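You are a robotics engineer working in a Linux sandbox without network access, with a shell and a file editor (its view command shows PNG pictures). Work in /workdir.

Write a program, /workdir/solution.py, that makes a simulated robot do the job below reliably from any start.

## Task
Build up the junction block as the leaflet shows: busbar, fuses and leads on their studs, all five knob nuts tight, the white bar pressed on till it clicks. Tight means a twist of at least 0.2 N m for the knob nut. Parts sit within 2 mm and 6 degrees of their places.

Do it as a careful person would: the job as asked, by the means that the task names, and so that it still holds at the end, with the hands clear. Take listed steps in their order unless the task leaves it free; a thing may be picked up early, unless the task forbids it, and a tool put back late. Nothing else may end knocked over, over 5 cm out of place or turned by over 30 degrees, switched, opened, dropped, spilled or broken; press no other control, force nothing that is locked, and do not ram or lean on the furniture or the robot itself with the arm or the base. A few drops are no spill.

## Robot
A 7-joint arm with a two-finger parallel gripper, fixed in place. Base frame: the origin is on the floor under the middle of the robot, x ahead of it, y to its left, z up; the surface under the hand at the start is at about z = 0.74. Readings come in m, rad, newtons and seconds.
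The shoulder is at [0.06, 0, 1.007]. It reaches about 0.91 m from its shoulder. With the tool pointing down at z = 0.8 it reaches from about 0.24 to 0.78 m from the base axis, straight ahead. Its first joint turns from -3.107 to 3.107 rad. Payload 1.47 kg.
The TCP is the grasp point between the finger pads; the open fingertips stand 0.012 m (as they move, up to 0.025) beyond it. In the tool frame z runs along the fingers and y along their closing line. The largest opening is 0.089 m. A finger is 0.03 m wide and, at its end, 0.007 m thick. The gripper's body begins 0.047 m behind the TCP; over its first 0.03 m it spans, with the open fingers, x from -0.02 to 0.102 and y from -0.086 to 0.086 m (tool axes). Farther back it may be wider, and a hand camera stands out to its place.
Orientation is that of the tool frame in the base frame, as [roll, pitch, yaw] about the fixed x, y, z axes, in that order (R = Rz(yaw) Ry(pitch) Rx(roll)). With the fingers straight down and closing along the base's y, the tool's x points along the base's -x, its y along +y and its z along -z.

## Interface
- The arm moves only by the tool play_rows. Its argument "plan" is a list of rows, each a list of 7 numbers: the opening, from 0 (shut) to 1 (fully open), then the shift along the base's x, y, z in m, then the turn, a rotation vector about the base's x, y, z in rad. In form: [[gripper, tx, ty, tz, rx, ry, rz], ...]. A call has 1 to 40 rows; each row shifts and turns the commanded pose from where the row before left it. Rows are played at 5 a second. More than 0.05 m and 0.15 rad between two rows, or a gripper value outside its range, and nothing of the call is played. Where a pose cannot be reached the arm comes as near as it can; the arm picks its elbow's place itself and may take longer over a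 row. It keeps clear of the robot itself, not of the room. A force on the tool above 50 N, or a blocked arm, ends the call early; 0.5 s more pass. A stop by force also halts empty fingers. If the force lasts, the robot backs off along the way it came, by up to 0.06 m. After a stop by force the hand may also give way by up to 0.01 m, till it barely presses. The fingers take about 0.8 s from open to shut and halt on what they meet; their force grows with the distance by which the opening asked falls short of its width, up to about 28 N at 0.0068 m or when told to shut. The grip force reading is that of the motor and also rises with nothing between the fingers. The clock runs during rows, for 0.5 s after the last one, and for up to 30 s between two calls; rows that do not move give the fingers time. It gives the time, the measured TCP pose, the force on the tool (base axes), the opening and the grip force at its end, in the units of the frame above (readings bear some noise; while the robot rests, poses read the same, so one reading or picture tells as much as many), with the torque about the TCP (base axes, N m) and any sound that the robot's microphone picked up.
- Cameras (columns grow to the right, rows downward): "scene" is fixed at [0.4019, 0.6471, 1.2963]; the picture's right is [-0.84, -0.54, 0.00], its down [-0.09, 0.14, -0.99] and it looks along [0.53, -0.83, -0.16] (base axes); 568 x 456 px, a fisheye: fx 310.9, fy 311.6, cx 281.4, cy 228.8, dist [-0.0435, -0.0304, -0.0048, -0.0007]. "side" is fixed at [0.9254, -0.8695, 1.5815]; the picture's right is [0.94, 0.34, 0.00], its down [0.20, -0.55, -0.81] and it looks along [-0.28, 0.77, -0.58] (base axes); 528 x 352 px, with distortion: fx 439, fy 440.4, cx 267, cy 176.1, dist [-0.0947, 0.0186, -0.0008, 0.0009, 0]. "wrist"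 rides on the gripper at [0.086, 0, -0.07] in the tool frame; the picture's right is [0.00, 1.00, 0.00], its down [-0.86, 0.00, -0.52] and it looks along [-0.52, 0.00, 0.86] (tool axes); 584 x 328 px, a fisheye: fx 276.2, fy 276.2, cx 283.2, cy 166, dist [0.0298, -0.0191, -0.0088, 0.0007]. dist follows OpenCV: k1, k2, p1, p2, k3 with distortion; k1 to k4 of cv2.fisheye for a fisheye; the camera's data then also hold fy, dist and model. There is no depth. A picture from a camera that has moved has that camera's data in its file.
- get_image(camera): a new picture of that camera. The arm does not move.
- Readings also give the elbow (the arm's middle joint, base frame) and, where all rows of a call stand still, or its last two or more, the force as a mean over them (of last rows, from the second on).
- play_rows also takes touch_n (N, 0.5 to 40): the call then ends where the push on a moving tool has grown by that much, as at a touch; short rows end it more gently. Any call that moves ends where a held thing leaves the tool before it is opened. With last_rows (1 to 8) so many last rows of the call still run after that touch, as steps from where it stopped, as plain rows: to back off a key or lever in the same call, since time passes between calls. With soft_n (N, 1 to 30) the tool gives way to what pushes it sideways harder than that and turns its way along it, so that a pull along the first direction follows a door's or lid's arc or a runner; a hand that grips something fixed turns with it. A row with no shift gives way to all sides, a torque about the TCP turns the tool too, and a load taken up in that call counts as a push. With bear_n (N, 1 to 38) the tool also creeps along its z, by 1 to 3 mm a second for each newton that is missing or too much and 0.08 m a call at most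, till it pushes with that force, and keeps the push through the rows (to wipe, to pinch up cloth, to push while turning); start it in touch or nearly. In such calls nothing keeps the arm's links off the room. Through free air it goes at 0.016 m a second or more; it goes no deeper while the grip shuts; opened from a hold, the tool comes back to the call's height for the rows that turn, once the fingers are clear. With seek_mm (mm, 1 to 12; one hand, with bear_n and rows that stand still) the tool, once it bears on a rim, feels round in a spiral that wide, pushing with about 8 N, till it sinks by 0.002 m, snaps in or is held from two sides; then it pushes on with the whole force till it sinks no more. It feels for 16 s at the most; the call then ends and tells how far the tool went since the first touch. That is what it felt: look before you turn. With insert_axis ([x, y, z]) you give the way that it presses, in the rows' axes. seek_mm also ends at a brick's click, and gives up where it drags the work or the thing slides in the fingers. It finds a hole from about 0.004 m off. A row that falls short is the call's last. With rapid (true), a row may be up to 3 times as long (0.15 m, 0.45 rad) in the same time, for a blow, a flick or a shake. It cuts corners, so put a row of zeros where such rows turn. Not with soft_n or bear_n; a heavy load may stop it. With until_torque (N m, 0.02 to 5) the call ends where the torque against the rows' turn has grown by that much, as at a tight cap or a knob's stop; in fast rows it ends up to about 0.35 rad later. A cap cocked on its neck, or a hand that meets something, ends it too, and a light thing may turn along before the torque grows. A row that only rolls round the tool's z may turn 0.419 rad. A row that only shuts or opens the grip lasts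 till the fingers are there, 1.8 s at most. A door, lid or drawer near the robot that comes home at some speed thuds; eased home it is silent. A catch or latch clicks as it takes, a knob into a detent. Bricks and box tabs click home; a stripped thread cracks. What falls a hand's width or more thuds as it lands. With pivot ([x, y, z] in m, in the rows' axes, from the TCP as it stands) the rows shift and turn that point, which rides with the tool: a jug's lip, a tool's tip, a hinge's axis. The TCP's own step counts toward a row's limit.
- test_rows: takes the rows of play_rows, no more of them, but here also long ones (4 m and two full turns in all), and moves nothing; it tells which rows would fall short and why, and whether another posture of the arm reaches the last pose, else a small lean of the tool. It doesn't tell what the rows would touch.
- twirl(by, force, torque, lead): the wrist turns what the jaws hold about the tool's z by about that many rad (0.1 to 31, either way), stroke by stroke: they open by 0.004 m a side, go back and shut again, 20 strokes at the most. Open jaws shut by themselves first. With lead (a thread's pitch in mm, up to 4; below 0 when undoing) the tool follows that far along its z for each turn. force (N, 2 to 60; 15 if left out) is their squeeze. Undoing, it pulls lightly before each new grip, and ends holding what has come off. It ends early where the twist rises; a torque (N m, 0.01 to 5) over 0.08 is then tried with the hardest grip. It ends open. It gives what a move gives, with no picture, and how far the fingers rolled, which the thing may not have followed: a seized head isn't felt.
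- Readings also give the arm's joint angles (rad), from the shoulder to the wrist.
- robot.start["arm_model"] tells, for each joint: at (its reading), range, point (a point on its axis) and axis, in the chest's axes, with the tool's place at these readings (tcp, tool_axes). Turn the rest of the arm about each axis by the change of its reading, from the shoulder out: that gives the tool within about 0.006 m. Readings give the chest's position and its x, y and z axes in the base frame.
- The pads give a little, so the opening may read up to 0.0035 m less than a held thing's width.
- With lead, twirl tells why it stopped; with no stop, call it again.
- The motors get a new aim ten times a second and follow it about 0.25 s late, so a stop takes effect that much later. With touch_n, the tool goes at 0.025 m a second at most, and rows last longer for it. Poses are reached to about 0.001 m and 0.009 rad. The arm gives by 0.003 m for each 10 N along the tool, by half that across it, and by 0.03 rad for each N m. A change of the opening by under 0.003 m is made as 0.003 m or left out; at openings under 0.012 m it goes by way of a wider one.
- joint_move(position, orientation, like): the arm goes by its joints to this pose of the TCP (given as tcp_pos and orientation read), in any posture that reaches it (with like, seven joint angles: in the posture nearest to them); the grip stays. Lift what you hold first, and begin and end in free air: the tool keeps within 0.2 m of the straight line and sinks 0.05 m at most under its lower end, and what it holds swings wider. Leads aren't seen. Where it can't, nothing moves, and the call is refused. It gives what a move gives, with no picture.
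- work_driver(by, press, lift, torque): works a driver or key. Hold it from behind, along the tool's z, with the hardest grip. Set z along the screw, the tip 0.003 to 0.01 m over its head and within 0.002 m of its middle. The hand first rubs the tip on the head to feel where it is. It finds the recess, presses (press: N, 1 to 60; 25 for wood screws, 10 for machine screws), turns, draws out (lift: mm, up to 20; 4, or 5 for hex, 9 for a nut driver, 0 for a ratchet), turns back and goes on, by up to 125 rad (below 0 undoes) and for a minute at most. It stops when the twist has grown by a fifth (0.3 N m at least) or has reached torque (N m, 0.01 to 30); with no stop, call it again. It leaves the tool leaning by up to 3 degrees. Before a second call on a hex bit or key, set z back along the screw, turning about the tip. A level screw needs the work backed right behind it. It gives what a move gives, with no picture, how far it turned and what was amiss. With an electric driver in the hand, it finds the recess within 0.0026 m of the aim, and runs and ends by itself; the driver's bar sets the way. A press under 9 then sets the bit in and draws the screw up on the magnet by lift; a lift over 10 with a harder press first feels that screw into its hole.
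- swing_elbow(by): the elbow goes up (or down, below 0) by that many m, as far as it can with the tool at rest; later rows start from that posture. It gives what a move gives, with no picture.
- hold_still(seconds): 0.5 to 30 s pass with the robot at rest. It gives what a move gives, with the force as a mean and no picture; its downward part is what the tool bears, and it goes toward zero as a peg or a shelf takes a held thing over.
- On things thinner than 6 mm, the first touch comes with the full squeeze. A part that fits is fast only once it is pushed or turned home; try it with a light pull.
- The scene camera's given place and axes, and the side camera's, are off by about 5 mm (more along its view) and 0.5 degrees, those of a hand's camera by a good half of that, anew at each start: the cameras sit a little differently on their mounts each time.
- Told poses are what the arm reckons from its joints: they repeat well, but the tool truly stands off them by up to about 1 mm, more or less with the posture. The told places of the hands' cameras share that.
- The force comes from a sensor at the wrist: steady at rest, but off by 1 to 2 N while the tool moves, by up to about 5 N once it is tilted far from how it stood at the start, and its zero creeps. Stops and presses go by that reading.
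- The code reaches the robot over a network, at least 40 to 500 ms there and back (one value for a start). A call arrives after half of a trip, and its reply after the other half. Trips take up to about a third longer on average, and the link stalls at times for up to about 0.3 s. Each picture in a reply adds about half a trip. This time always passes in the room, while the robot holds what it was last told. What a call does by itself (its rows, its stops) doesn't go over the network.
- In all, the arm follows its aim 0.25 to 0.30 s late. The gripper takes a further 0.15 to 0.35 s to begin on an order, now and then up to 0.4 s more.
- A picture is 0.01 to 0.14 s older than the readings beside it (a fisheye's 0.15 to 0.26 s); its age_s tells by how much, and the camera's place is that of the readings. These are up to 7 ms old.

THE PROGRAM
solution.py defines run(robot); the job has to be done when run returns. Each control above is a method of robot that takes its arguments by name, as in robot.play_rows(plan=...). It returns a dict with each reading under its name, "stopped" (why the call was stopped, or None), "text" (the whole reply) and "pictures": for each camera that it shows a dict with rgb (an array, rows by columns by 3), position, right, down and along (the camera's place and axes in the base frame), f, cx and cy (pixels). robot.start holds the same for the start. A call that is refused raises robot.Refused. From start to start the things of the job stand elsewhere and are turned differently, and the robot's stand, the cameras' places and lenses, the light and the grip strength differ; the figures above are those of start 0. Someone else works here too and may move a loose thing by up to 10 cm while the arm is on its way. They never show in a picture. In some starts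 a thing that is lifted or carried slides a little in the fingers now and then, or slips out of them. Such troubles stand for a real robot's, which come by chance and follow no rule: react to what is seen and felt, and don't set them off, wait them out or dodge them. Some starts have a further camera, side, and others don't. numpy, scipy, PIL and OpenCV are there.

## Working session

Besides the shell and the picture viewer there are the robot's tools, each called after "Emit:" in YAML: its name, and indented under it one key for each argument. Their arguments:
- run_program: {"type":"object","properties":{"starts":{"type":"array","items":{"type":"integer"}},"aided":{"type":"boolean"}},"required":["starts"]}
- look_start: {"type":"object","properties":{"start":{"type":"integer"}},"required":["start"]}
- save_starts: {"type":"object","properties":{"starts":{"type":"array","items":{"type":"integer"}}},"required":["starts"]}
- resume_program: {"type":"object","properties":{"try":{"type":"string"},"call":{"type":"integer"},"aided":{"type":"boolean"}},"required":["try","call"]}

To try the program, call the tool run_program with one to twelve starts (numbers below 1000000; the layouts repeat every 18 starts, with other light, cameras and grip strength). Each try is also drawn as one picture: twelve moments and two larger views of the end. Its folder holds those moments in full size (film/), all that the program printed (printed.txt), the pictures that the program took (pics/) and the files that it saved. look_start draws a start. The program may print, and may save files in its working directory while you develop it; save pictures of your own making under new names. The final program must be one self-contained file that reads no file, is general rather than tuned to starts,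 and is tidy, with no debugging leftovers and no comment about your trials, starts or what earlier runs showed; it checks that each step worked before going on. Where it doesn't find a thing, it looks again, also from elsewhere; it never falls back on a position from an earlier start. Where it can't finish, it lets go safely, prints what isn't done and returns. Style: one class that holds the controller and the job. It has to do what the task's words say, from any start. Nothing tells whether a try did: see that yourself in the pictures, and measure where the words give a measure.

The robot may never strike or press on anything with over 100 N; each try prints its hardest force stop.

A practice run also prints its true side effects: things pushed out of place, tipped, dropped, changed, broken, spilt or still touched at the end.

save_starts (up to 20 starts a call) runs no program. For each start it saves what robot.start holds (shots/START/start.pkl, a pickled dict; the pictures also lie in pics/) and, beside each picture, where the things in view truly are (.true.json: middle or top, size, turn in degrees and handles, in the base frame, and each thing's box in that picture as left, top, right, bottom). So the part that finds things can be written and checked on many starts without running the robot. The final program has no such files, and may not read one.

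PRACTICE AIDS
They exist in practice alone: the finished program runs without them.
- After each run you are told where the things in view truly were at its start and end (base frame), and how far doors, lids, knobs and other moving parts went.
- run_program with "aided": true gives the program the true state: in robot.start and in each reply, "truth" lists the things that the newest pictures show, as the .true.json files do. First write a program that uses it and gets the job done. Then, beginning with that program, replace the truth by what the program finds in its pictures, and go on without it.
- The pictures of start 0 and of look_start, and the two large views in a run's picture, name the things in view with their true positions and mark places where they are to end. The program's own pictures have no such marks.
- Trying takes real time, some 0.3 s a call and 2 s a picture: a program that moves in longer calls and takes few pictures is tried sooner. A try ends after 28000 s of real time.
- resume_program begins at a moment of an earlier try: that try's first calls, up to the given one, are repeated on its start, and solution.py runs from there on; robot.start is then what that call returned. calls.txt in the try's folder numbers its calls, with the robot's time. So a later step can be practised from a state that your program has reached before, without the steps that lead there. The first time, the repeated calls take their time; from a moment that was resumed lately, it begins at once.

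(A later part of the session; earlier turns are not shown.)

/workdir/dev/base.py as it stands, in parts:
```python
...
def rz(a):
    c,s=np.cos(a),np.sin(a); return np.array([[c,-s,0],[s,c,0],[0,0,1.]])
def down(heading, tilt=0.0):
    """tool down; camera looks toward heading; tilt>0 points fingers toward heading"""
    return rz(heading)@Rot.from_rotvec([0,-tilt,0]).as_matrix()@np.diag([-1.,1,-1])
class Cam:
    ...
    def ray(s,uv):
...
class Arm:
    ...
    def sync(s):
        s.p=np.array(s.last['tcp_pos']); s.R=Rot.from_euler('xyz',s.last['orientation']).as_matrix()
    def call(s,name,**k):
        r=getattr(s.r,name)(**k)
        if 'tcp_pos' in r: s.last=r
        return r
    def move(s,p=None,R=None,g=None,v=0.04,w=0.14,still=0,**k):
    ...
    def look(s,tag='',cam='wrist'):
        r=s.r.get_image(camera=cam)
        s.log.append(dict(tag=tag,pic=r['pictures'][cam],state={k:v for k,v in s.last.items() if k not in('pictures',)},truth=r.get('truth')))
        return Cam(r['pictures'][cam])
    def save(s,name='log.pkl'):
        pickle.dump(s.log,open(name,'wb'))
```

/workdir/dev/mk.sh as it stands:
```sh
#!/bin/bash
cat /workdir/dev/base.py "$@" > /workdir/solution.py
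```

Emit:
run_program:
  starts: [6]
  aided: true

```text
start 6: the program ran to its end; ended at 53 s after 42 calls; force stops 1, the hardest at 50 N; side effects: none; picture: runs/003_start6/film.png
truly, at the start (base frame, m): copper busbar middle [0.546, -0.252, 0.759], turned -96.0 degrees; yellow strip fuse middle [0.354, -0.177, 0.747], turned 79.0 degrees; blue strip fuse middle [0.461, -0.51, 0.747], turned 42.0 degrees; red battery lead middle [0.498, 0.44, 0.746], turned 98.0 degrees; yellow battery lead middle [0.406, 0.155, 0.746], turned 154.0 degrees; blue battery lead middle [0.463, 0.335, 0.746], turned 84.0 degrees; knob nut middle [0.629, -0.16, 0.754], turned -132.0 degrees; knob nut middle [0.653, -0.064, 0.754], turned 130.0 degrees; knob nut middle [0.306, -0.362, 0.754], turned -172.0 degrees; knob nut middle [0.653, -0.26, 0.754], turned 81.0 degrees; knob nut middle [0.368, -0.088, 0.754], turned -73.0 degrees; white clamp bar middle [0.654, 0.169, 0.747], turned 85.0 degrees; green strip fuse middle [0.4, -0.28, 0.747], turned -90.0 degrees; nut board middle [0.52, -0.249, 0.749], turned -96.0 degrees
truly, at the end (base frame, m): copper busbar middle [0.546, -0.252, 0.759], turned -96.0 degrees; yellow strip fuse middle [0.354, -0.177, 0.747], turned 79.0 degrees; blue strip fuse middle [0.461, -0.51, 0.747], turned 42.0 degrees; red battery lead middle [0.498, 0.44, 0.746], turned 98.0 degrees; yellow battery lead middle [0.406, 0.155, 0.746], turned 154.0 degrees; blue battery lead middle [0.463, 0.335, 0.746], turned 84.0 degrees; knob nut middle [0.629, -0.16, 0.754], turned -132.0 degrees; knob nut middle [0.653, -0.064, 0.754], turned 130.0 degrees; knob nut middle [0.306, -0.362, 0.754], turned -172.0 degrees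; knob nut middle [0.653, -0.26, 0.754], turned 81.0 degrees; knob nut middle [0.368, -0.088, 0.754], turned -73.0 degrees; white clamp bar middle [0.654, 0.169, 0.747], turned 85.0 degrees; leaflet middle [0.804, -0.018, 0.873], turned -85.0 degrees; parts bin middle [0.825, 0.56, 0.79], turned -92.0 degrees; nut board middle [0.52, -0.249, 0.749], turned -96.0 degrees
leaf [ 0.639 -0.02   1.022] [0.6387, -0.02, 1.0229] 3.4 [] None
t: 3.4
tcp_pos: [0.6387, -0.02, 1.0229]
orientation: [3.138, 0.399, 3.14]
ft_force: [-0.1, 0.1, -0.1]
mean force: [0.24, -0.11, -0.08]
ft_torque: [-0.02, -0.02, 0.0]
grip_width: 0.0887
grasp_force: 0.1
joint angles: [0.333, 0.065, -0.38, 1.95, 0.066, 0.733, 3.06]
elbow: [0.1302, 0.0041, 1.296]
joints allow a turn about the tool's z of: [0.0, -6.109]
chest position: [0.0001, 0.0001, 1.007]
chest axes: [[1.0, 0.0, 0.0], [0.0, 1.0, 0.0], [0.0, 0.0, 1.0]] dict_keys(['stopped', 'text', 't', 'tcp_pos', 'orientation', 'ft_force', 'mean force', 'ft_torque', 'grip_width', 'grasp_force', 'joint angles', 'elbow', "joints allow a turn about the tool's z of", 'chest position', 'chest axes', 'truth', 'pictures'])
leaf [0.79  0.11  0.989] [0.7909, 0.11, 0.9902] 5.8 [] None
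leaf [ 0.79  -0.01   0.989] [0.7908, -0.0101, 0.9898] 7.6 [] None
leaf [ 0.79  -0.13   0.989] [0.7908, -0.1299, 0.9892] 9.4 [] None
leaf [0.726 0.11  0.877] [0.726, 0.1103, 0.8765] 11.9 [] None
leaf [ 0.726 -0.01   0.877] [0.726, -0.0098, 0.8767] 13.7 [] None
leaf [ 0.726 -0.13   0.877] [0.7263, -0.1301, 0.8771] 15.5 [] None
block [0.523 0.    0.959] [0.5232, 0.0002, 0.9581] 18.1 [] None
block [0.543 0.    0.881] [0.5424, 0.0005, 0.8808] 20.0 [] None
block [0.583 0.    0.845] [0.5831, 0.0007, 0.8448] 21.8 [] None
block [0.478 0.    0.845] [0.4775, 0.0005, 0.8442] 23.7 [] None
block [0.416 0.    0.85 ] [0.4153, 0.0, 0.8496] 26.4 [] None
block [ 0.535 -0.051  0.88 ] [0.5344, -0.0513, 0.8795] 30.0 [] None
block [0.535 0.051 0.88 ] [0.5344, -0.0018, 0.8798] 33.2 [] None
board [ 0.512 -0.25   0.834] [0.5118, -0.3034, 0.8325] 36.8 [] None
board [ 0.456 -0.25   0.83 ] [0.455, -0.3035, 0.8288] 38.7 [] None
nut [ 0.393 -0.13   0.817] [0.3924, -0.1834, 0.8158] 40.7 [] None
nut [ 0.331 -0.079  0.811] [0.3308, -0.1316, 0.8097] 43.1 [] None
stopped stopped in row 9: the force on the tool passed its limit at 50 N (the readings are from after the stop); the commanded pose is now the measured one
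lead [0.413 0.15  0.817] [0.4139, 0.0697, 0.8173] 45.5 [] stopped in row 9: the force on the tool passed its limit at 50 N (the readings are from after the stop); the commanded pose is now the measured one
lead [0.363 0.124 0.815] [0.362, 0.1245, 0.8138] 49.4 [] None
bar [0.648 0.17  0.825] [0.6472, 0.1701, 0.8243] 52.8 [] None
```

```bash
cd /workdir; ls runs/003_start6 runs/003_start6/pics | head -40; cat runs/003_start6/calls.txt | head -5; cat > dev/sheet.py <<'EOF'
import sys,pickle,cv2,numpy as np
# sheet.py log.pkl cols scale rot idx...
L=pickle.load(open(sys.argv[1],'rb')); cols=int(sys.argv[2]); sc=float(sys.argv[3]); rot=int(sys.argv[4])
ims=[]
for i in sys.argv[5:]:
    e=L[int(i)]; im=e['pic']['rgb'][:,:,::-1]
    if rot: im=im[::-1,::-1]
    im=(255*(im/255.)**0.8).astype(np.uint8)
    im=cv2.resize(im,None,fx=sc,fy=sc,interpolation=cv2.INTER_CUBIC); cv2.putText(im,i+' '+e['tag'],(5,20),0,.6,(0,255,255),2); ims.append(im)
while len(ims)%cols: ims.append(np.zeros_like(ims[0]))
cv2.imwrite('/workdir/v/a.png',np.vstack([np.hstack(ims[i:i+cols]) for i in range(0,len(ims),cols)]))
EOF
python3 dev/sheet.py runs/003_start6/log.pkl 2 1.5 1 0 1 2 3 4 6
```

```text
runs/003_start6:
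calls.txt
film
film.png
log.pkl
pics
printed.txt
solution.py

runs/003_start6/pics:
000_scene.json
000_scene.png
000_side.json
000_side.png
000_wrist.json
000_wrist.png
002_wrist.json
002_wrist.png
005_wrist.json
005_wrist.png
007_wrist.json
007_wrist.png
009_wrist.json
009_wrist.png
012_wrist.json
012_wrist.png
014_wrist.json
014_wrist.png
016_wrist.json
016_wrist.png
019_wrist.json
019_wrist.png
021_wrist.json
021_wrist.png
023_wrist.json
023_wrist.png
026_wrist.json
026_wrist.png
028_wrist.json
028_wrist.png
1 3.4 s play_rows
2 3.5 s get_image
3 5.8 s play_rows
4 5.9 s get_image
5 7.6 s play_rows
```

View /workdir/v/a.png

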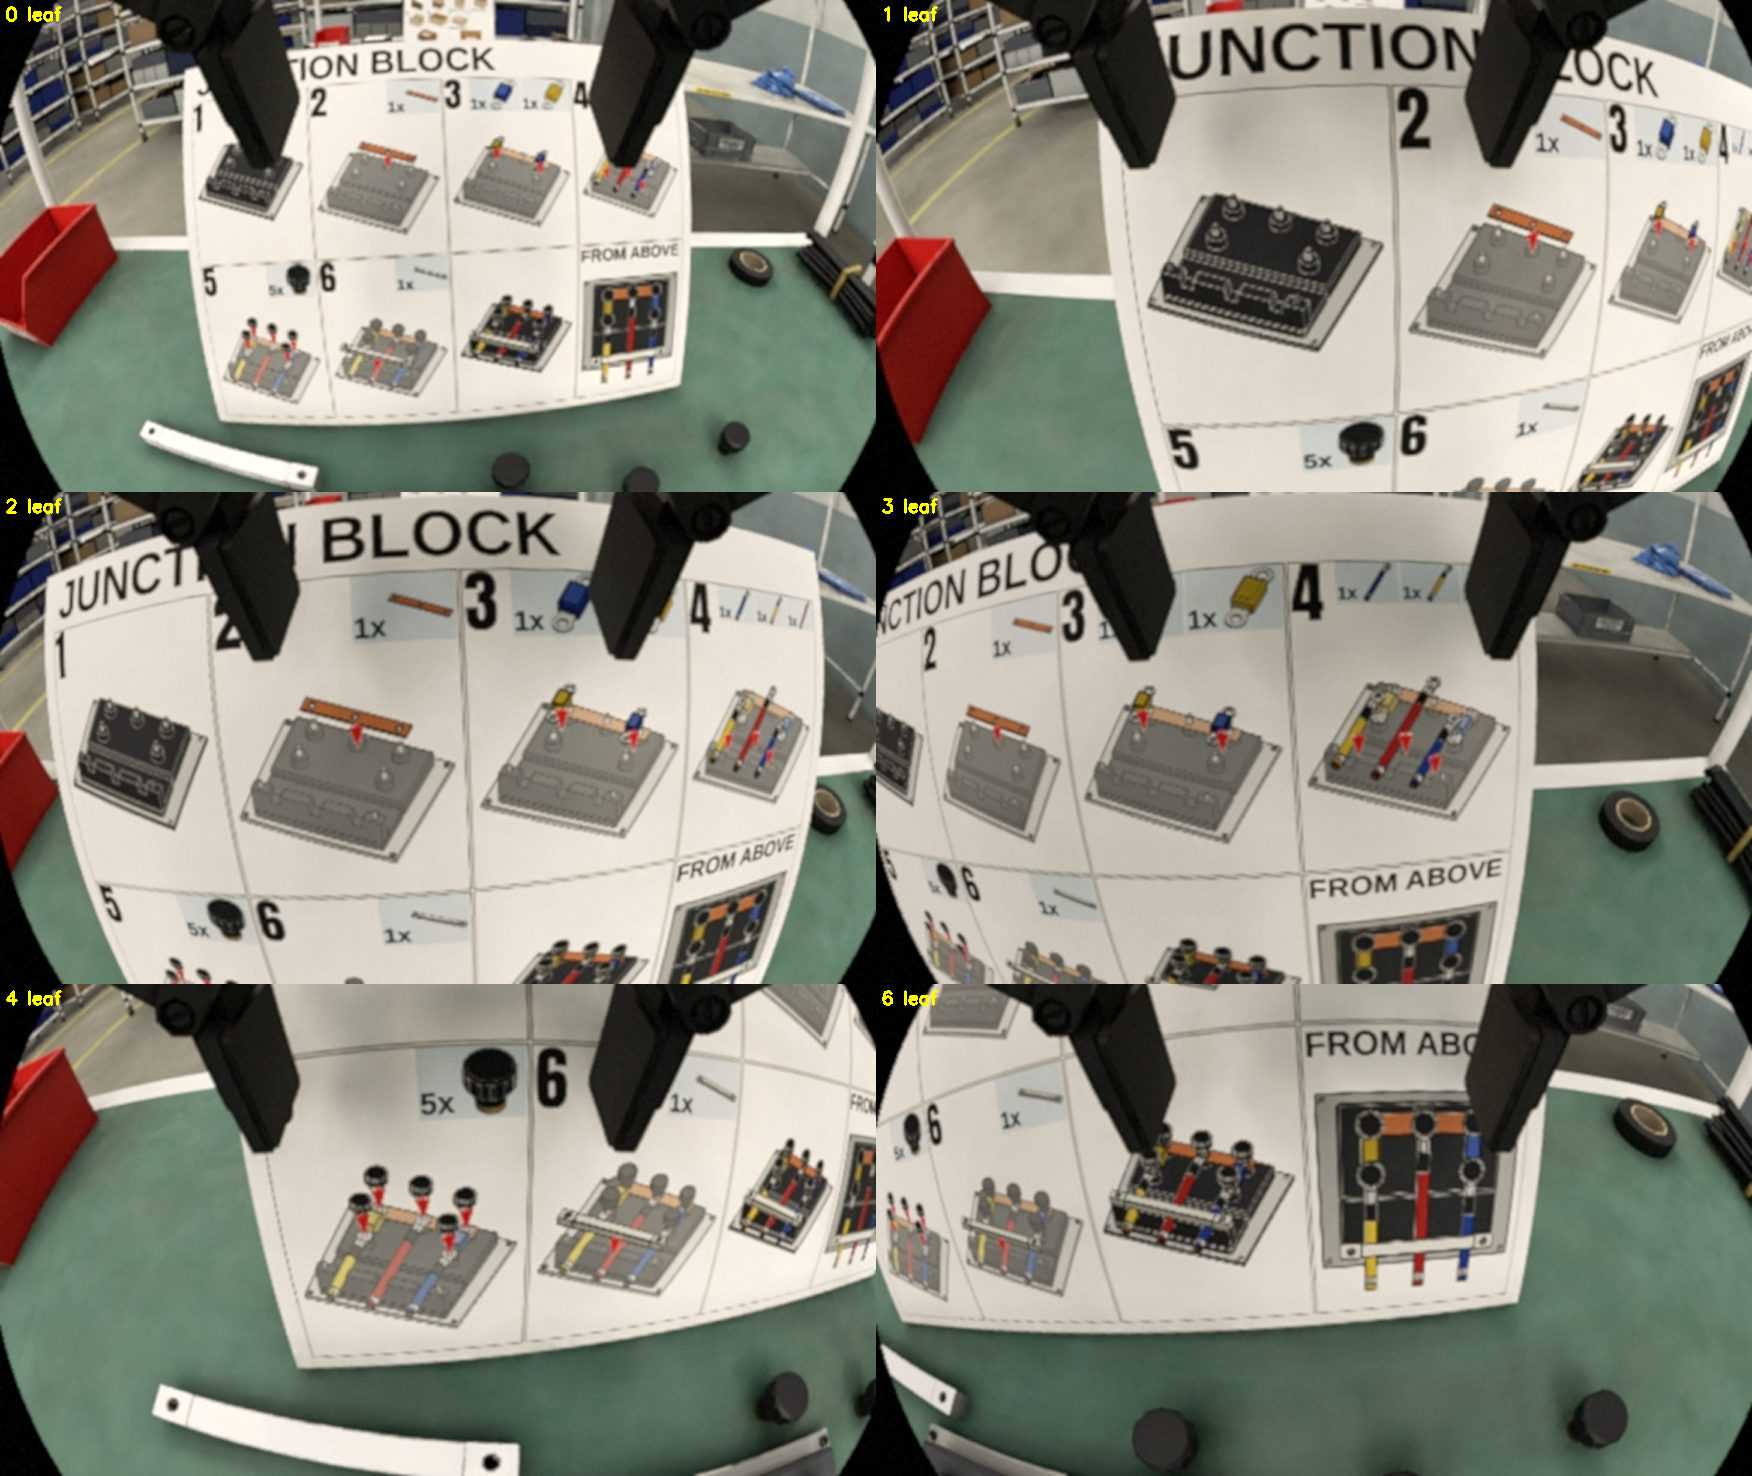

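```bash
cd /workdir; python3 dev/sheet.py runs/003_start6/log.pkl 2 1.5 1 8 9 10 11 12 13; cp v/a.png v/b.png; python3 dev/sheet.py runs/003_start6/log.pkl 2 1.5 1 14 15 16 17 19 20
```

```text
(no output)
```

View /workdir/v/b.png

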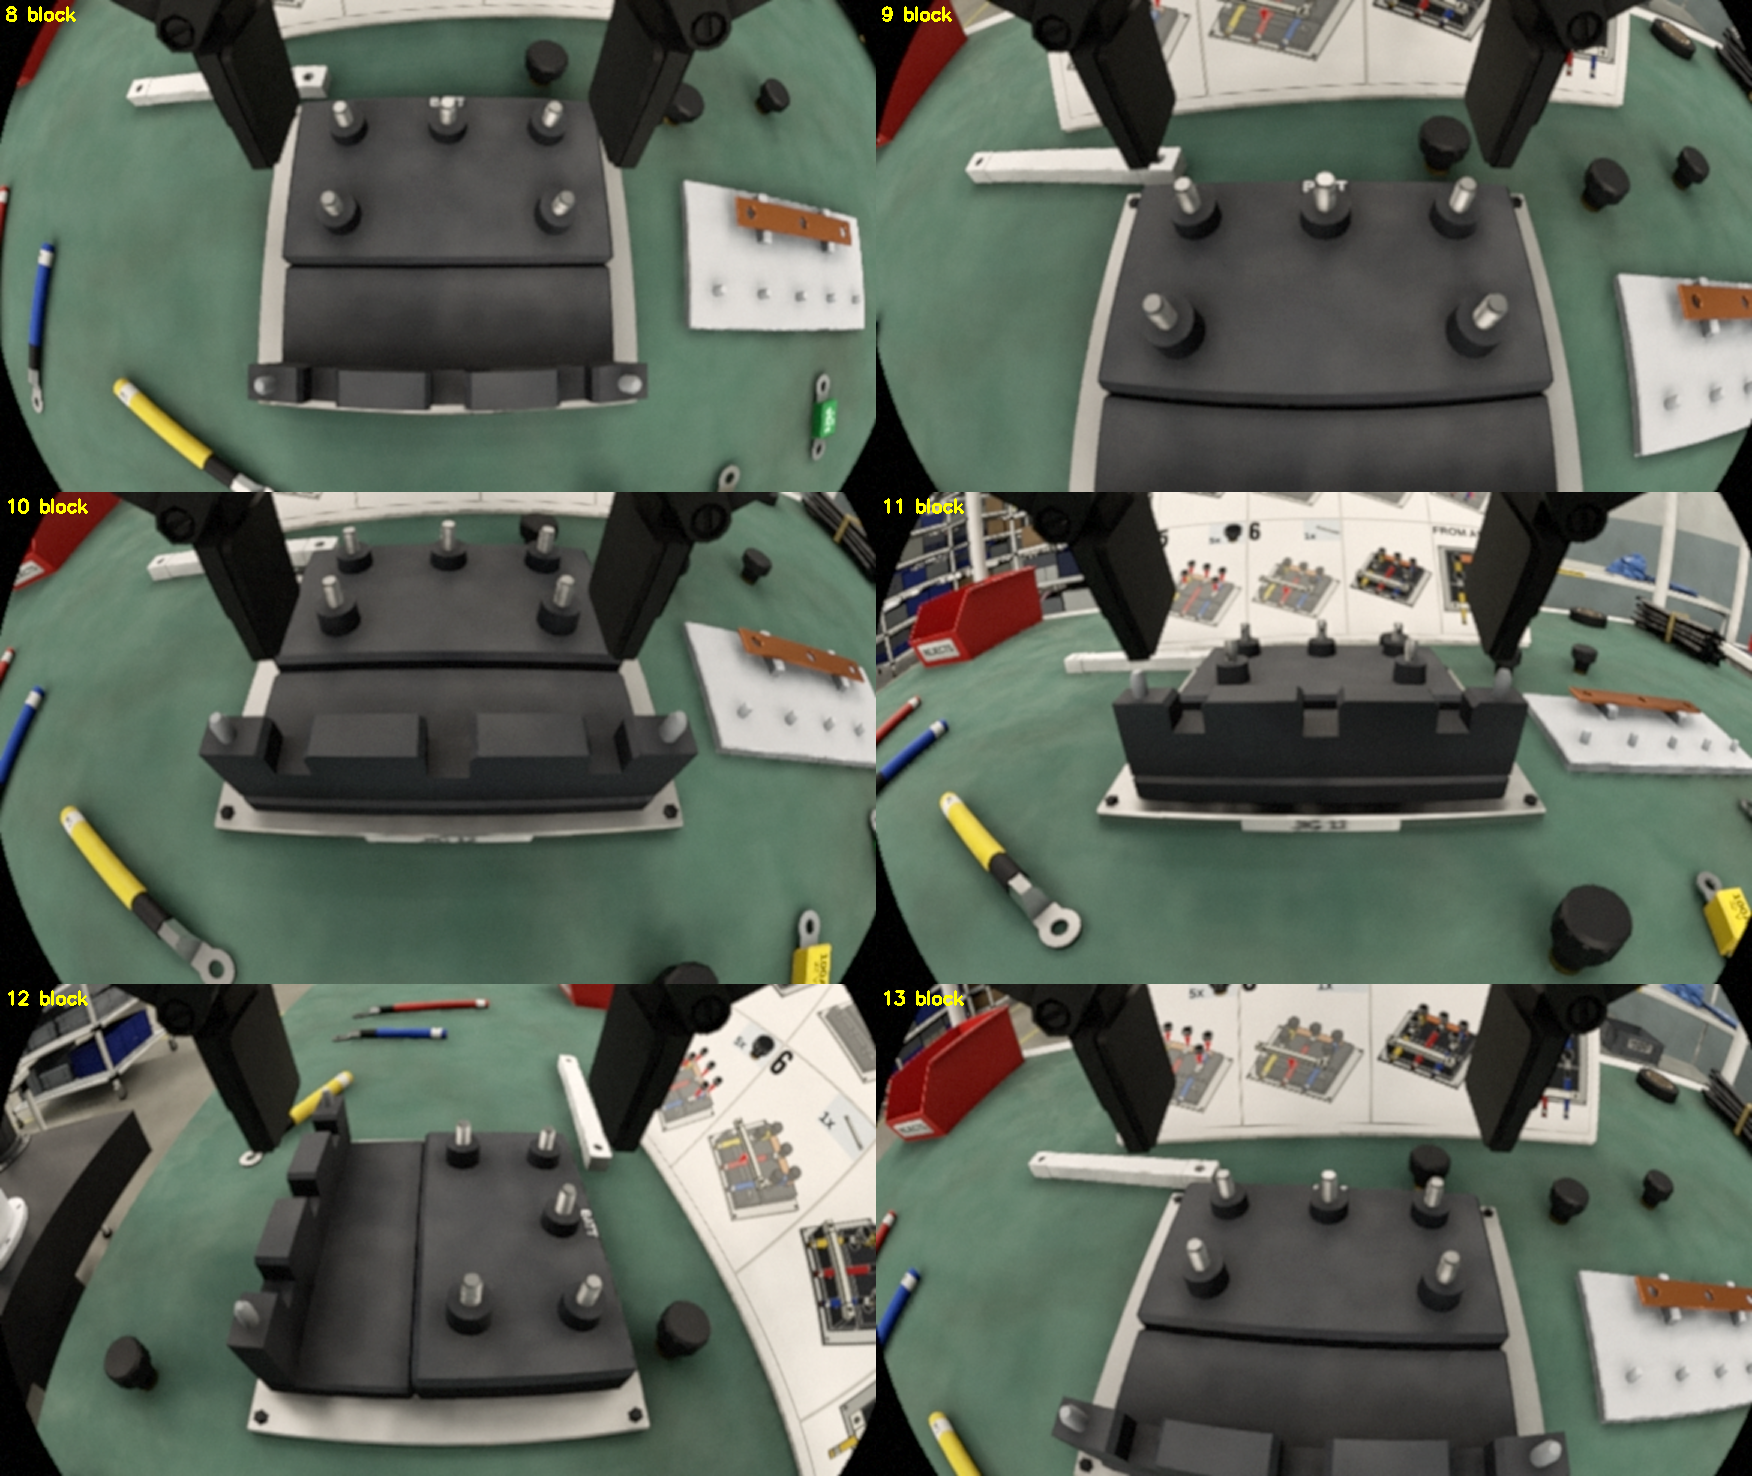

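View /workdir/v/a.png

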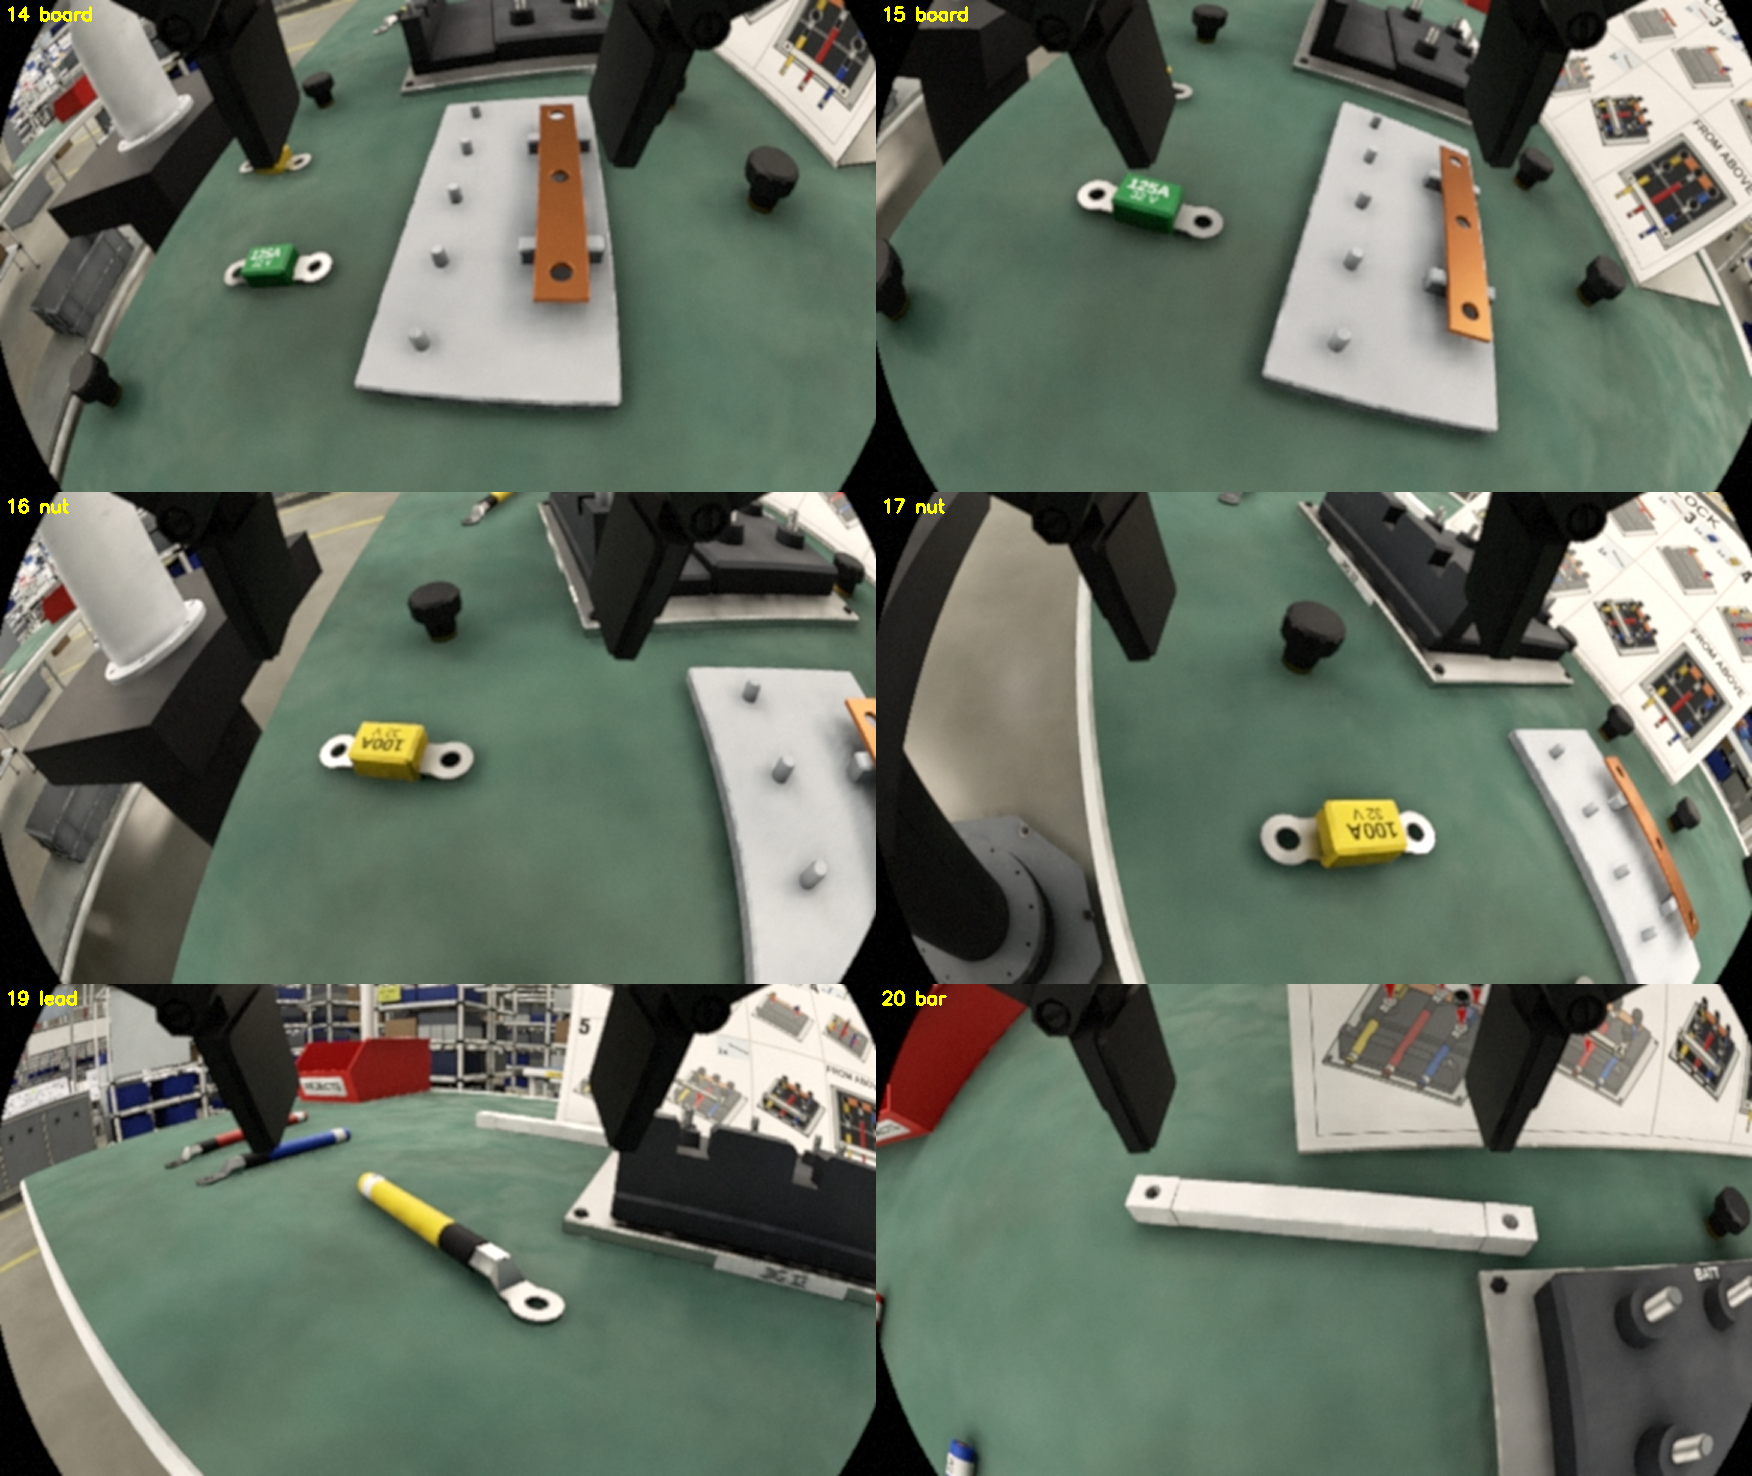

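```bash
cd /workdir; cat > dev/t2.py <<'EOF'
import sys; sys.path.insert(0,'/workdir/dev')
from base import *
L=pickle.load(open('runs/003_start6/log.pkl','rb'))
off={8:(0,0),9:(876,0),10:(0,492),11:(876,492),12:(0,984),13:(876,984)}
obs={'RL':{8:(340,106),9:(1184,184),10:(349,530),12:(548,1131)},
'RM':{8:(447,101),9:(1325,179),10:(448,525),12:(568,1191)},
'RR':{8:(554,105),9:(1467,184),10:(548,530),12:(594,1283)},
'FL':{8:(328,197),9:(1154,303),10:(332,581),12:(463,1127)},
'FR':{8:(567,197),9:(1497,303),10:(566,581),12:(472,1281)},
'PL':{8:(260,385),10:(217,717),11:(1138,674),12:(328,1098)},
'PR':{8:(634,385),10:(678,717),11:(1504,674),12:(240,1306)},
'bFL':{10:(227,811),11:(1111,800)},'bFR':{10:(673,811),11:(1531,800),12:(261,1417)},
'bRR':{9:(1517,202),12:(636,1415),13:(1487,1213)},'bRL':{9:(1134,202),13:(1178,1199)},
'deckFL':{8:(284,258),9:(1100,381),13:(1140,1315)},'deckFR':{8:(611,258),9:(1551,381),13:(1507,1335)},
'crFL':{8:(249,399),10:(201,751),11:(1115,704)},'crFR':{8:(647,399),10:(697,751),11:(1526,704)},
't1FL':{8:(339,402),10:(305,757),11:(1205,702)},'t1FR':{8:(427,404),10:(420,757),11:(1303,702)},
't1RR':{8:(428,371),10:(420,714)},'slotM':{10:(447,777),11:(1321,736),8:(448,402)},
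'plFL':{10:(215,826),11:(1098,812)},'plFR':{10:(683,826),11:(1545,812),12:(248,1425)},
}
for k,o in obs.items():
    A=np.zeros((3,3));b=np.zeros(3);rs=[]
    for i,(x,y) in o.items():
        C=Cam(L[i]['pic']); uv=[583-((x-off[i][0]+.5)/1.5-.5),327-((y-off[i][1]+.5)/1.5-.5)]
        d=C.ray(uv); M=np.eye(3)-np.outer(d,d); A+=M;b+=M@C.pos; rs.append((M,C.pos))
    X=np.linalg.solve(A,b); print(k,(X*1000).round(1),[round(1000*np.linalg.norm(M@(X-p)),1) for M,p in rs])
for i in [0,8,12,17]:
    s=L[i]['state'];C=Cam(L[i]['pic']);R=Rot.from_euler('xyz',s['orientation']).as_matrix()
    print(R.T@(C.pos-s['tcp_pos']),(C.R@R).round(4).tolist(),s['joint angles'])
print([t for t in L[8]['truth']][:20])
EOF
python3 dev/t2.py; ls -l --time-style=full-iso runs/003_start6
```

```text
RL [595.4  56.1 793.7] [np.float64(1.1), np.float64(0.5), np.float64(1.3), np.float64(2.8)]
RM [595.8   1.  794.8] [np.float64(1.4), np.float64(0.6), np.float64(0.8), np.float64(2.7)]
RR [596.2 -54.5 793.3] [np.float64(1.4), np.float64(0.2), np.float64(0.8), np.float64(2.2)]
FL [544.3  55.7 796.2] [np.float64(1.4), np.float64(0.8), np.float64(1.4), np.float64(3.2)]
FR [544.4 -54.6 796.6] [np.float64(0.9), np.float64(0.3), np.float64(1.2), np.float64(2.1)]
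PL [459.5  78.3 807.9] [np.float64(1.0), np.float64(2.3), np.float64(1.7), np.float64(4.6)]
PR [459.1 -76.4 809.8] [np.float64(0.6), np.float64(1.5), np.float64(1.0), np.float64(2.7)]
bFL [449.4 104.4 748.4] [np.float64(0.5), np.float64(0.5)]
bFR [ 448.  -101.5  750. ] [np.float64(0.8), np.float64(1.5), np.float64(1.8)]
bRR [ 621.6 -101.1  748. ] [np.float64(1.0), np.float64(1.3), np.float64(1.3)]
bRL [625.1 106.5 744.6] [np.float64(0.1), np.float64(0.1)]
deckFL [522.7  88.8 765.8] [np.float64(0.3), np.float64(0.4), np.float64(0.4)]
deckFR [522.1 -85.3 769.1] [np.float64(0.3), np.float64(0.2), np.float64(0.1)]
crFL [451.9  88.8 799.7] [np.float64(0.6), np.float64(1.0), np.float64(0.6)]
crFR [452.1 -86.4 799.9] [np.float64(1.1), np.float64(0.8), np.float64(1.4)]
t1FL [452.9  47.8 798.2] [np.float64(1.0), np.float64(0.7), np.float64(0.8)]
t1FR [453.5   9.3 797.7] [np.float64(0.5), np.float64(0.9), np.float64(0.9)]
t1RR [468.1   9.6 799.3] [np.float64(0.7), np.float64(0.7)]
slotM [452.7   1.2 783. ] [np.float64(0.2), np.float64(0.3), np.float64(0.5)]
plFL [442.2 110.  746.4] [np.float64(0.1), np.float64(0.1)]
plFR [ 440.9 -106.4  748.2] [np.float64(0.9), np.float64(1.1), np.float64(1.3)]
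[ 0.08686601 -0.00051883 -0.07016043] [[-0.0005, 1.0, -0.0012], [-0.855, -0.001, -0.5186], [-0.5186, 0.0008, 0.855]] [0.333, 0.065, -0.38, 1.95, 0.066, 0.733, 3.06]
[ 0.08699305 -0.0002895  -0.06978327] [[-0.0002, 1.0, -0.0008], [-0.8554, -0.0007, -0.5181], [-0.5181, 0.0007, 0.8554]] [0.703, 0.504, -0.833, 1.773, 0.335, 1.344, 2.894]
[ 0.08633883  0.00035885 -0.07015288] [[0.0001, 1.0, -0.0009], [-0.8562, -0.0004, -0.5166], [-0.5166, 0.0008, 0.8562]] [1.979, -0.29, -2.115, 2.119, -0.065, 0.901, 1.466]
[ 0.08694739  0.00053137 -0.0702857 ] [[0.0001, 1.0, 0.0007], [-0.8549, 0.0005, -0.5187], [-0.5187, -0.0006, 0.855]] [0.01, -0.454, -0.871, 3.11, -0.536, 0.051, 1.635]
[{'name': 'copper busbar', 'centre': [0.546, -0.252, 0.759], 'size': [0.134, 0.02, 0.003], 'yaw': -96.0, 'tilt': 0, 'foot_top_z': [0.758, 0.761]}, {'name': 'yellow strip fuse', 'centre': [0.354, -0.177, 0.747], 'size': [0.019, 0.068, 0.014], 'yaw': 79.0, 'tilt': 0, 'foot_top_z': [0.74, 0.754]}, {'name': 'blue strip fuse', 'centre': [0.461, -0.51, 0.747], 'size': [0.019, 0.068, 0.014], 'yaw': 42.0, 'tilt': 0, 'foot_top_z': [0.74, 0.754]}, {'name': 'red battery lead', 'centre': [0.498, 0.44, 0.746], 'size': [0.018, 0.195, 0.013], 'yaw': 98.0, 'tilt': 0, 'foot_top_z': [0.74, 0.753]}, {'name': 'yellow battery lead', 'centre': [0.406, 0.155, 0.746], 'size': [0.018, 0.144, 0.013], 'yaw': 154.0, 'tilt': 0, 'foot_top_z': [0.74, 0.753]}, {'name': 'blue battery lead', 'centre': [0.463, 0.335, 0.746], 'size': [0.018, 0.144, 0.013], 'yaw': 84.0, 'tilt': 0, 'foot_top_z': [0.74, 0.753]}, {'name': 'knob nut', 'centre': [0.629, -0.16, 0.754], 'size': [0.027, 0.027, 0.028], 'yaw': -132.0, 'tilt': 0, 'foot_top_z': [0.74, 0.767]}, {'name': 'knob nut', 'centre': [0.653, -0.064, 0.754], 'size': [0.027, 0.027, 0.028], 'yaw': 130.0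, 'tilt': 0, 'foot_top_z': [0.74, 0.767]}, {'name': 'knob nut', 'centre': [0.306, -0.362, 0.754], 'size': [0.027, 0.027, 0.028], 'yaw': -172.0, 'tilt': 0, 'foot_top_z': [0.74, 0.767]}, {'name': 'knob nut', 'centre': [0.653, -0.26, 0.754], 'size': [0.027, 0.027, 0.028], 'yaw': 81.0, 'tilt': 0, 'foot_top_z': [0.74, 0.767]}, {'name': 'knob nut', 'centre': [0.368, -0.088, 0.754], 'size': [0.027, 0.027, 0.028], 'yaw': -73.0, 'tilt': 0, 'foot_top_z': [0.74, 0.767]}, {'name': 'white clamp bar', 'centre': [0.654, 0.169, 0.747], 'size': [0.176, 0.016, 0.014], 'yaw': 85.0, 'tilt': 0, 'foot_top_z': [0.74, 0.754]}, {'name': 'leaflet', 'centre': [0.804, -0.018, 0.873], 'size': [0.42, 0.193, 0.265], 'yaw': -85.0, 'tilt': 0, 'foot_top_z': [0.74, 1.005]}, {'name': 'nut board', 'centre': [0.52, -0.249, 0.749], 'size': [0.2, 0.095, 0.018], 'yaw': -96.0, 'tilt': 0, 'foot_top_z': [0.74, 0.758]}, {'name': 'green strip fuse', 'centre': [0.4, -0.28, 0.747], 'size': [0.019, 0.068, 0.014], 'yaw': -90.0, 'tilt': 0, 'foot_top_z': [0.74, 0.754]}]
total 13112
-rw-r--r-- 1 agent agent      823 1970-01-01 00:00:00.000000000 +0000 calls.txt
drwxr-xr-x 2 agent agent     4096 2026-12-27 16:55:56.472928520 +0000 film
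-rw-r--r-- 1 agent agent  1205172 1970-01-01 00:00:00.000000000 +0000 film.png
-rw-r--r-- 1 agent agent 12192435 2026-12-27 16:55:50.900928771 +0000 log.pkl
drwxr-xr-x 2 agent agent     4096 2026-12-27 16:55:50.880043095 +0000 pics
-rw-r--r-- 1 agent agent     2363 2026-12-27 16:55:49.992952344 +0000 printed.txt
-rw-r--r-- 1 agent agent     4911 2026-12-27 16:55:02.618839988 +0000 solution.py
```

```bash
cd /workdir; cat >> dev/base.py <<'EOF'
    def state(s,p,R):
        az=np.arctan2(p[1],p[0]-0.06); r=np.hypot(p[1],p[0]-0.06)
        zt=R[:,2]; ax=np.cross([0,0,-1.],zt); n=np.linalg.norm(ax); lean=ax/(n+1e-12)*np.arctan2(n,-zt[2])
        R0=Rot.from_rotvec(-lean).as_matrix()@R
        psi=(np.arctan2(R0[1,0],R0[0,0])-az+np.pi)%(2*np.pi)-np.pi
        return np.array([az,r,p[2],psi,*(rz(-az)@lean)[:2]])
    def pose(s,q):
        p=np.array([0.06+q[1]*np.cos(q[0]),q[1]*np.sin(q[0]),q[2]])
        return p,rz(q[0])@Rot.from_rotvec([q[4],q[5],0]).as_matrix()@down(np.pi+q[3])
    def go(s,p,R,g=None,zs=0.87,still=2):
        if g is not None: s.g=g
        a=s.state(s.p,s.R); b=s.state(np.array(p,float),R)
        if s.last['joint angles'][6]*a[3]>1: a[3]-=np.sign(a[3])*2*np.pi
        a1=a.copy();b1=b.copy();a1[2]=max(a[2],zs);b1[2]=max(b[2],zs)
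        rows=[];pp,RR=s.p,s.R
        for u,v in [(a,a1),(a1,b1),(b1,b)]:
            d=v-u; n=int(np.ceil(max(np.linalg.norm([d[0]*max(u[1],v[1]),d[1],d[2]])/0.04,(abs(d[0]+d[3])+np.hypot(d[4],d[5])+abs(d[0])*0.5)/0.14)-1e-6))
            for i in range(1,n+1):
                p2,R2=s.pose(u+d*i/n); rows.append([s.g,*(p2-pp),*Rot.from_matrix(R2@RR.T).as_rotvec()]); pp,RR=p2,R2
        rows+=[[s.g,0,0,0,0,0,0]]*still
        rows=[[float(x) for x in r] for r in rows]
        for i in range(0,len(rows),40):
            r=s.call('play_rows',plan=rows[i:i+40])
            if r['stopped']: print('stopped',r['stopped']); s.sync(); return r
        s.p,s.R=pp,RR
        if np.linalg.norm(pp-r['tcp_pos'])>0.004: print('SHORT',r['text']); s.sync()
        return r
    def view(s,target,dist,heading,tilt,tag,**k):
        R=down(heading,tilt)
        p=np.array(target)-R@np.array([-0.52,0,0.855])*dist-R@np.array([0.086,0,-0.07])
        r=s.go(p,R,**k); print(tag,p.round(3),r['t'],r['joint angles'])
        return s.look(tag)
EOF
cat > dev/e1.py <<'EOF'
def run(robot):
    A=Arm(robot); pi=np.pi
    r=robot.get_image(camera='wrist'); print(r.keys(),r['text'])
    r=robot.test_rows(plan=[[1,0.3,0,-0.2,0,0,0],[1,0.3,0,0,0,0,0]]); print(r)
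    r=robot.test_rows(plan=[[1,0.1,0,-0.2,0,0,0]]); print(r)
    c=[0.55,0,0.78]
    A.view(c,0.30,pi,-0.4,'block')
    A.view(c,0.2,pi,-0.5,'block')
    A.view(c,0.2,pi,0,'block')
    A.view([0.59,0,0.78],0.16,pi,0,'block')
    A.view([0.48,0,0.79],0.16,pi,0,'block')
    for h in [pi/2,0.8,-0.8,-pi/2]:
        A.view(c,0.2,h,-0.3,'block'); A.view(c,0.19,h,0.4,'block')
    for h,t in [(pi/2,0),(pi/2,-0.5),(pi,0),(-pi/2,0.5)]:
        A.view([0.546,-0.252,0.76],0.16,h,t,'busbar')
    for h,t in [(pi,-0.5),(pi,0),(pi/2,0.6),(-pi/2,0)]:
        A.view([0.354,-0.177,0.747],0.135,h,t,'fuse')
    for h,t in [(pi,-0.5),(pi,0.3),(pi/2,0.6),(-pi/2,0)]:
        A.view([0.306,-0.362,0.754],0.14,h,t,'nut')
    for h,t in [(pi,-0.5),(pi,0),(pi/2,0.6),(-pi/2,0)]:
        A.view([0.463,0.335,0.746],0.14,h,t,'lead')
    for h,t in [(pi,-0.5),(-pi/2,0.3)]:
        A.view([0.498,0.44,0.746],0.16,h,t,'red')
    for h,t in [(pi/2,-0.4),(0.8,0.3)]:
        A.view([0.654,0.169,0.746],0.17,h,t,'bar')
    for g in [1,0.6,0.35,0.25,0.15,0]:
        A.go([0.36,0.3,0.78],down(pi),g=g,zs=0.8 if g<1 else 0.87,still=5)
        A.look('finger %.2f'%g)
        r=A.move([0.36,0.3,0.735],v=0.0015,touch_n=2)
        print(g,r['tcp_pos'],r['ft_force'],r['grip_width'],r['grasp_force'])
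        r=A.call('hold_still',seconds=0.5); print(r['tcp_pos'],r['ft_force'],r.get('mean force'))
    A.go([0.36,0.3,0.85],down(pi))
    A.save()
EOF
dev/mk.sh dev/e1.py
```

```text
(no output)
```

Emit:
run_program:
  starts: [6]

```text
start 6: the program ran to its end; ended at 201 s after 95 calls; force stops 0; side effects: none; picture: runs/004_start6/film.png
truly, at the start (base frame, m): copper busbar middle [0.546, -0.252, 0.759], turned -96.0 degrees; yellow strip fuse middle [0.354, -0.177, 0.747], turned 79.0 degrees; blue strip fuse middle [0.461, -0.51, 0.747], turned 42.0 degrees; red battery lead middle [0.498, 0.44, 0.746], turned 98.0 degrees; yellow battery lead middle [0.406, 0.155, 0.746], turned 154.0 degrees; blue battery lead middle [0.463, 0.335, 0.746], turned 84.0 degrees; knob nut middle [0.629, -0.16, 0.754], turned -132.0 degrees; knob nut middle [0.653, -0.064, 0.754], turned 130.0 degrees; knob nut middle [0.306, -0.362, 0.754], turned -172.0 degrees; knob nut middle [0.653, -0.26, 0.754], turned 81.0 degrees; knob nut middle [0.368, -0.088, 0.754], turned -73.0 degrees; white clamp bar middle [0.654, 0.169, 0.747], turned 85.0 degrees; green strip fuse middle [0.4, -0.28, 0.747], turned -90.0 degrees; nut board middle [0.52, -0.249, 0.749], turned -96.0 degrees
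truly, at the end (base frame, m): copper busbar middle [0.546, -0.252, 0.759], turned -96.0 degrees; yellow strip fuse middle [0.354, -0.177, 0.747], turned 79.0 degrees; blue strip fuse middle [0.461, -0.51, 0.747], turned 42.0 degrees; red battery lead middle [0.498, 0.44, 0.746], turned 98.0 degrees; yellow battery lead middle [0.406, 0.155, 0.746], turned 154.0 degrees; blue battery lead middle [0.463, 0.335, 0.746], turned 84.0 degrees; knob nut middle [0.629, -0.16, 0.754], turned -132.0 degrees; knob nut middle [0.653, -0.064, 0.754], turned 130.0 degrees; knob nut middle [0.331, -0.41, 0.754], turned -172.0 degrees; knob nut middle [0.653, -0.26, 0.754], turned 81.0 degrees; knob nut middle [0.368, -0.088, 0.754], turned -73.0 degrees; white clamp bar middle [0.654, 0.169, 0.747], turned 85.0 degrees
0.614, 2.175, -0.038, 0.874, -0.853]
nut [ 0.306 -0.379  0.802] 101.6 [-0.578, 0.71, -0.672, 1.705, 0.593, 1.517, 0.084]
nut [ 0.306 -0.375  0.804] 109.0 [-0.621, 0.222, -0.368, 2.314, 0.138, 0.627, -2.663]
lead [0.428 0.335 0.783] 115.6 [0.548, 0.325, 0.234, 2.304, -1.253, 0.433, 1.901]
lead [0.45  0.335 0.796] 118.6 [0.365, 0.421, 0.356, 2.056, -0.223, 0.703, 0.864]
lead [0.463 0.318 0.794] 123.8 [0.154, 0.367, 0.419, 2.258, 1.038, 0.429, 1.157]
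lead [0.463 0.322 0.796] 131.2 [0.234, 0.436, 0.456, 2.059, -0.295, 0.705, -0.691]
red [0.464 0.44  0.803] 136.3 [0.836, 0.506, 0.068, 1.953, -0.911, 0.536, 1.66]
red [0.498 0.457 0.811] 141.5 [0.649, 0.984, 0.417, 1.047, -0.525, 1.436, -0.489]
bar [0.654 0.196 0.816] 148.7 [0.564, 0.843, -0.194, 1.271, -0.229, 1.216, 2.093]
bar [0.637 0.151 0.817] 152.9 [0.279, 0.475, -0.058, 1.948, 0.4, 0.497, 2.239]
stopped stopped in row 19: the force on the tool changed by as much as was asked; the commanded pose now lies on the row's line, as far along as the tool got
1 [0.36, 0.2974, 0.7526] [-0.1, 0.4, 0.1] 0.0887 0.1
[0.3601, 0.2975, 0.7526] [-0.1, 0.6, 0.2] [-0.11, 0.46, 0.07]
stopped stopped in row 14: the force on the tool changed by as much as was asked; the commanded pose now lies on the row's line, as far along as the tool got
0.6 [0.36, 0.3003, 0.7629] [0.0, 0.5, 0.6] 0.0529 0.7
[0.3601, 0.3003, 0.7629] [0.0, 0.3, 0.2] [0.05, 0.35, 0.33]
stopped stopped in row 12: the force on the tool changed by as much as was asked; the commanded pose now lies on the row's line, as far along as the tool got
0.35 [0.3598, 0.3, 0.7652] [-0.2, 0.0, 0.3] 0.0308 0.8
[0.3598, 0.3001, 0.7652] [0.1, 0.0, 0.1] [-0.04, -0.06, 0.27]
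stopped stopped in row 12: the force on the tool changed by as much as was asked; the commanded pose now lies on the row's line, as far along as the tool got
0.25 [0.36, 0.2999, 0.7652] [0.1, 0.0, 0.8] 0.0219 0.0
[0.3601, 0.2999, 0.7653] [0.1, 0.2, 0.5] [0.07, 0.07, 0.47]
stopped stopped in row 12: the force on the tool changed by as much as was asked; the commanded pose now lies on the row's line, as far along as the tool got
0.15 [0.3599, 0.3002, 0.7656] [0.0, -0.1, 0.6] 0.0128 0.1
[0.36, 0.3002, 0.7656] [-0.1, 0.1, 0.3] [-0.01, 0.05, 0.37]
stopped stopped in row 13: the force on the tool changed by as much as was asked; the commanded pose now lies on the row's line, as far along as the tool got
0 [0.3606, 0.2998, 0.7646] [-0.1, 0.5, 0.1] 0.0 22.2
[0.3606, 0.2999, 0.7646] [-0.1, 0.4, 0.1] [-0.15, 0.31, 0.16]
```

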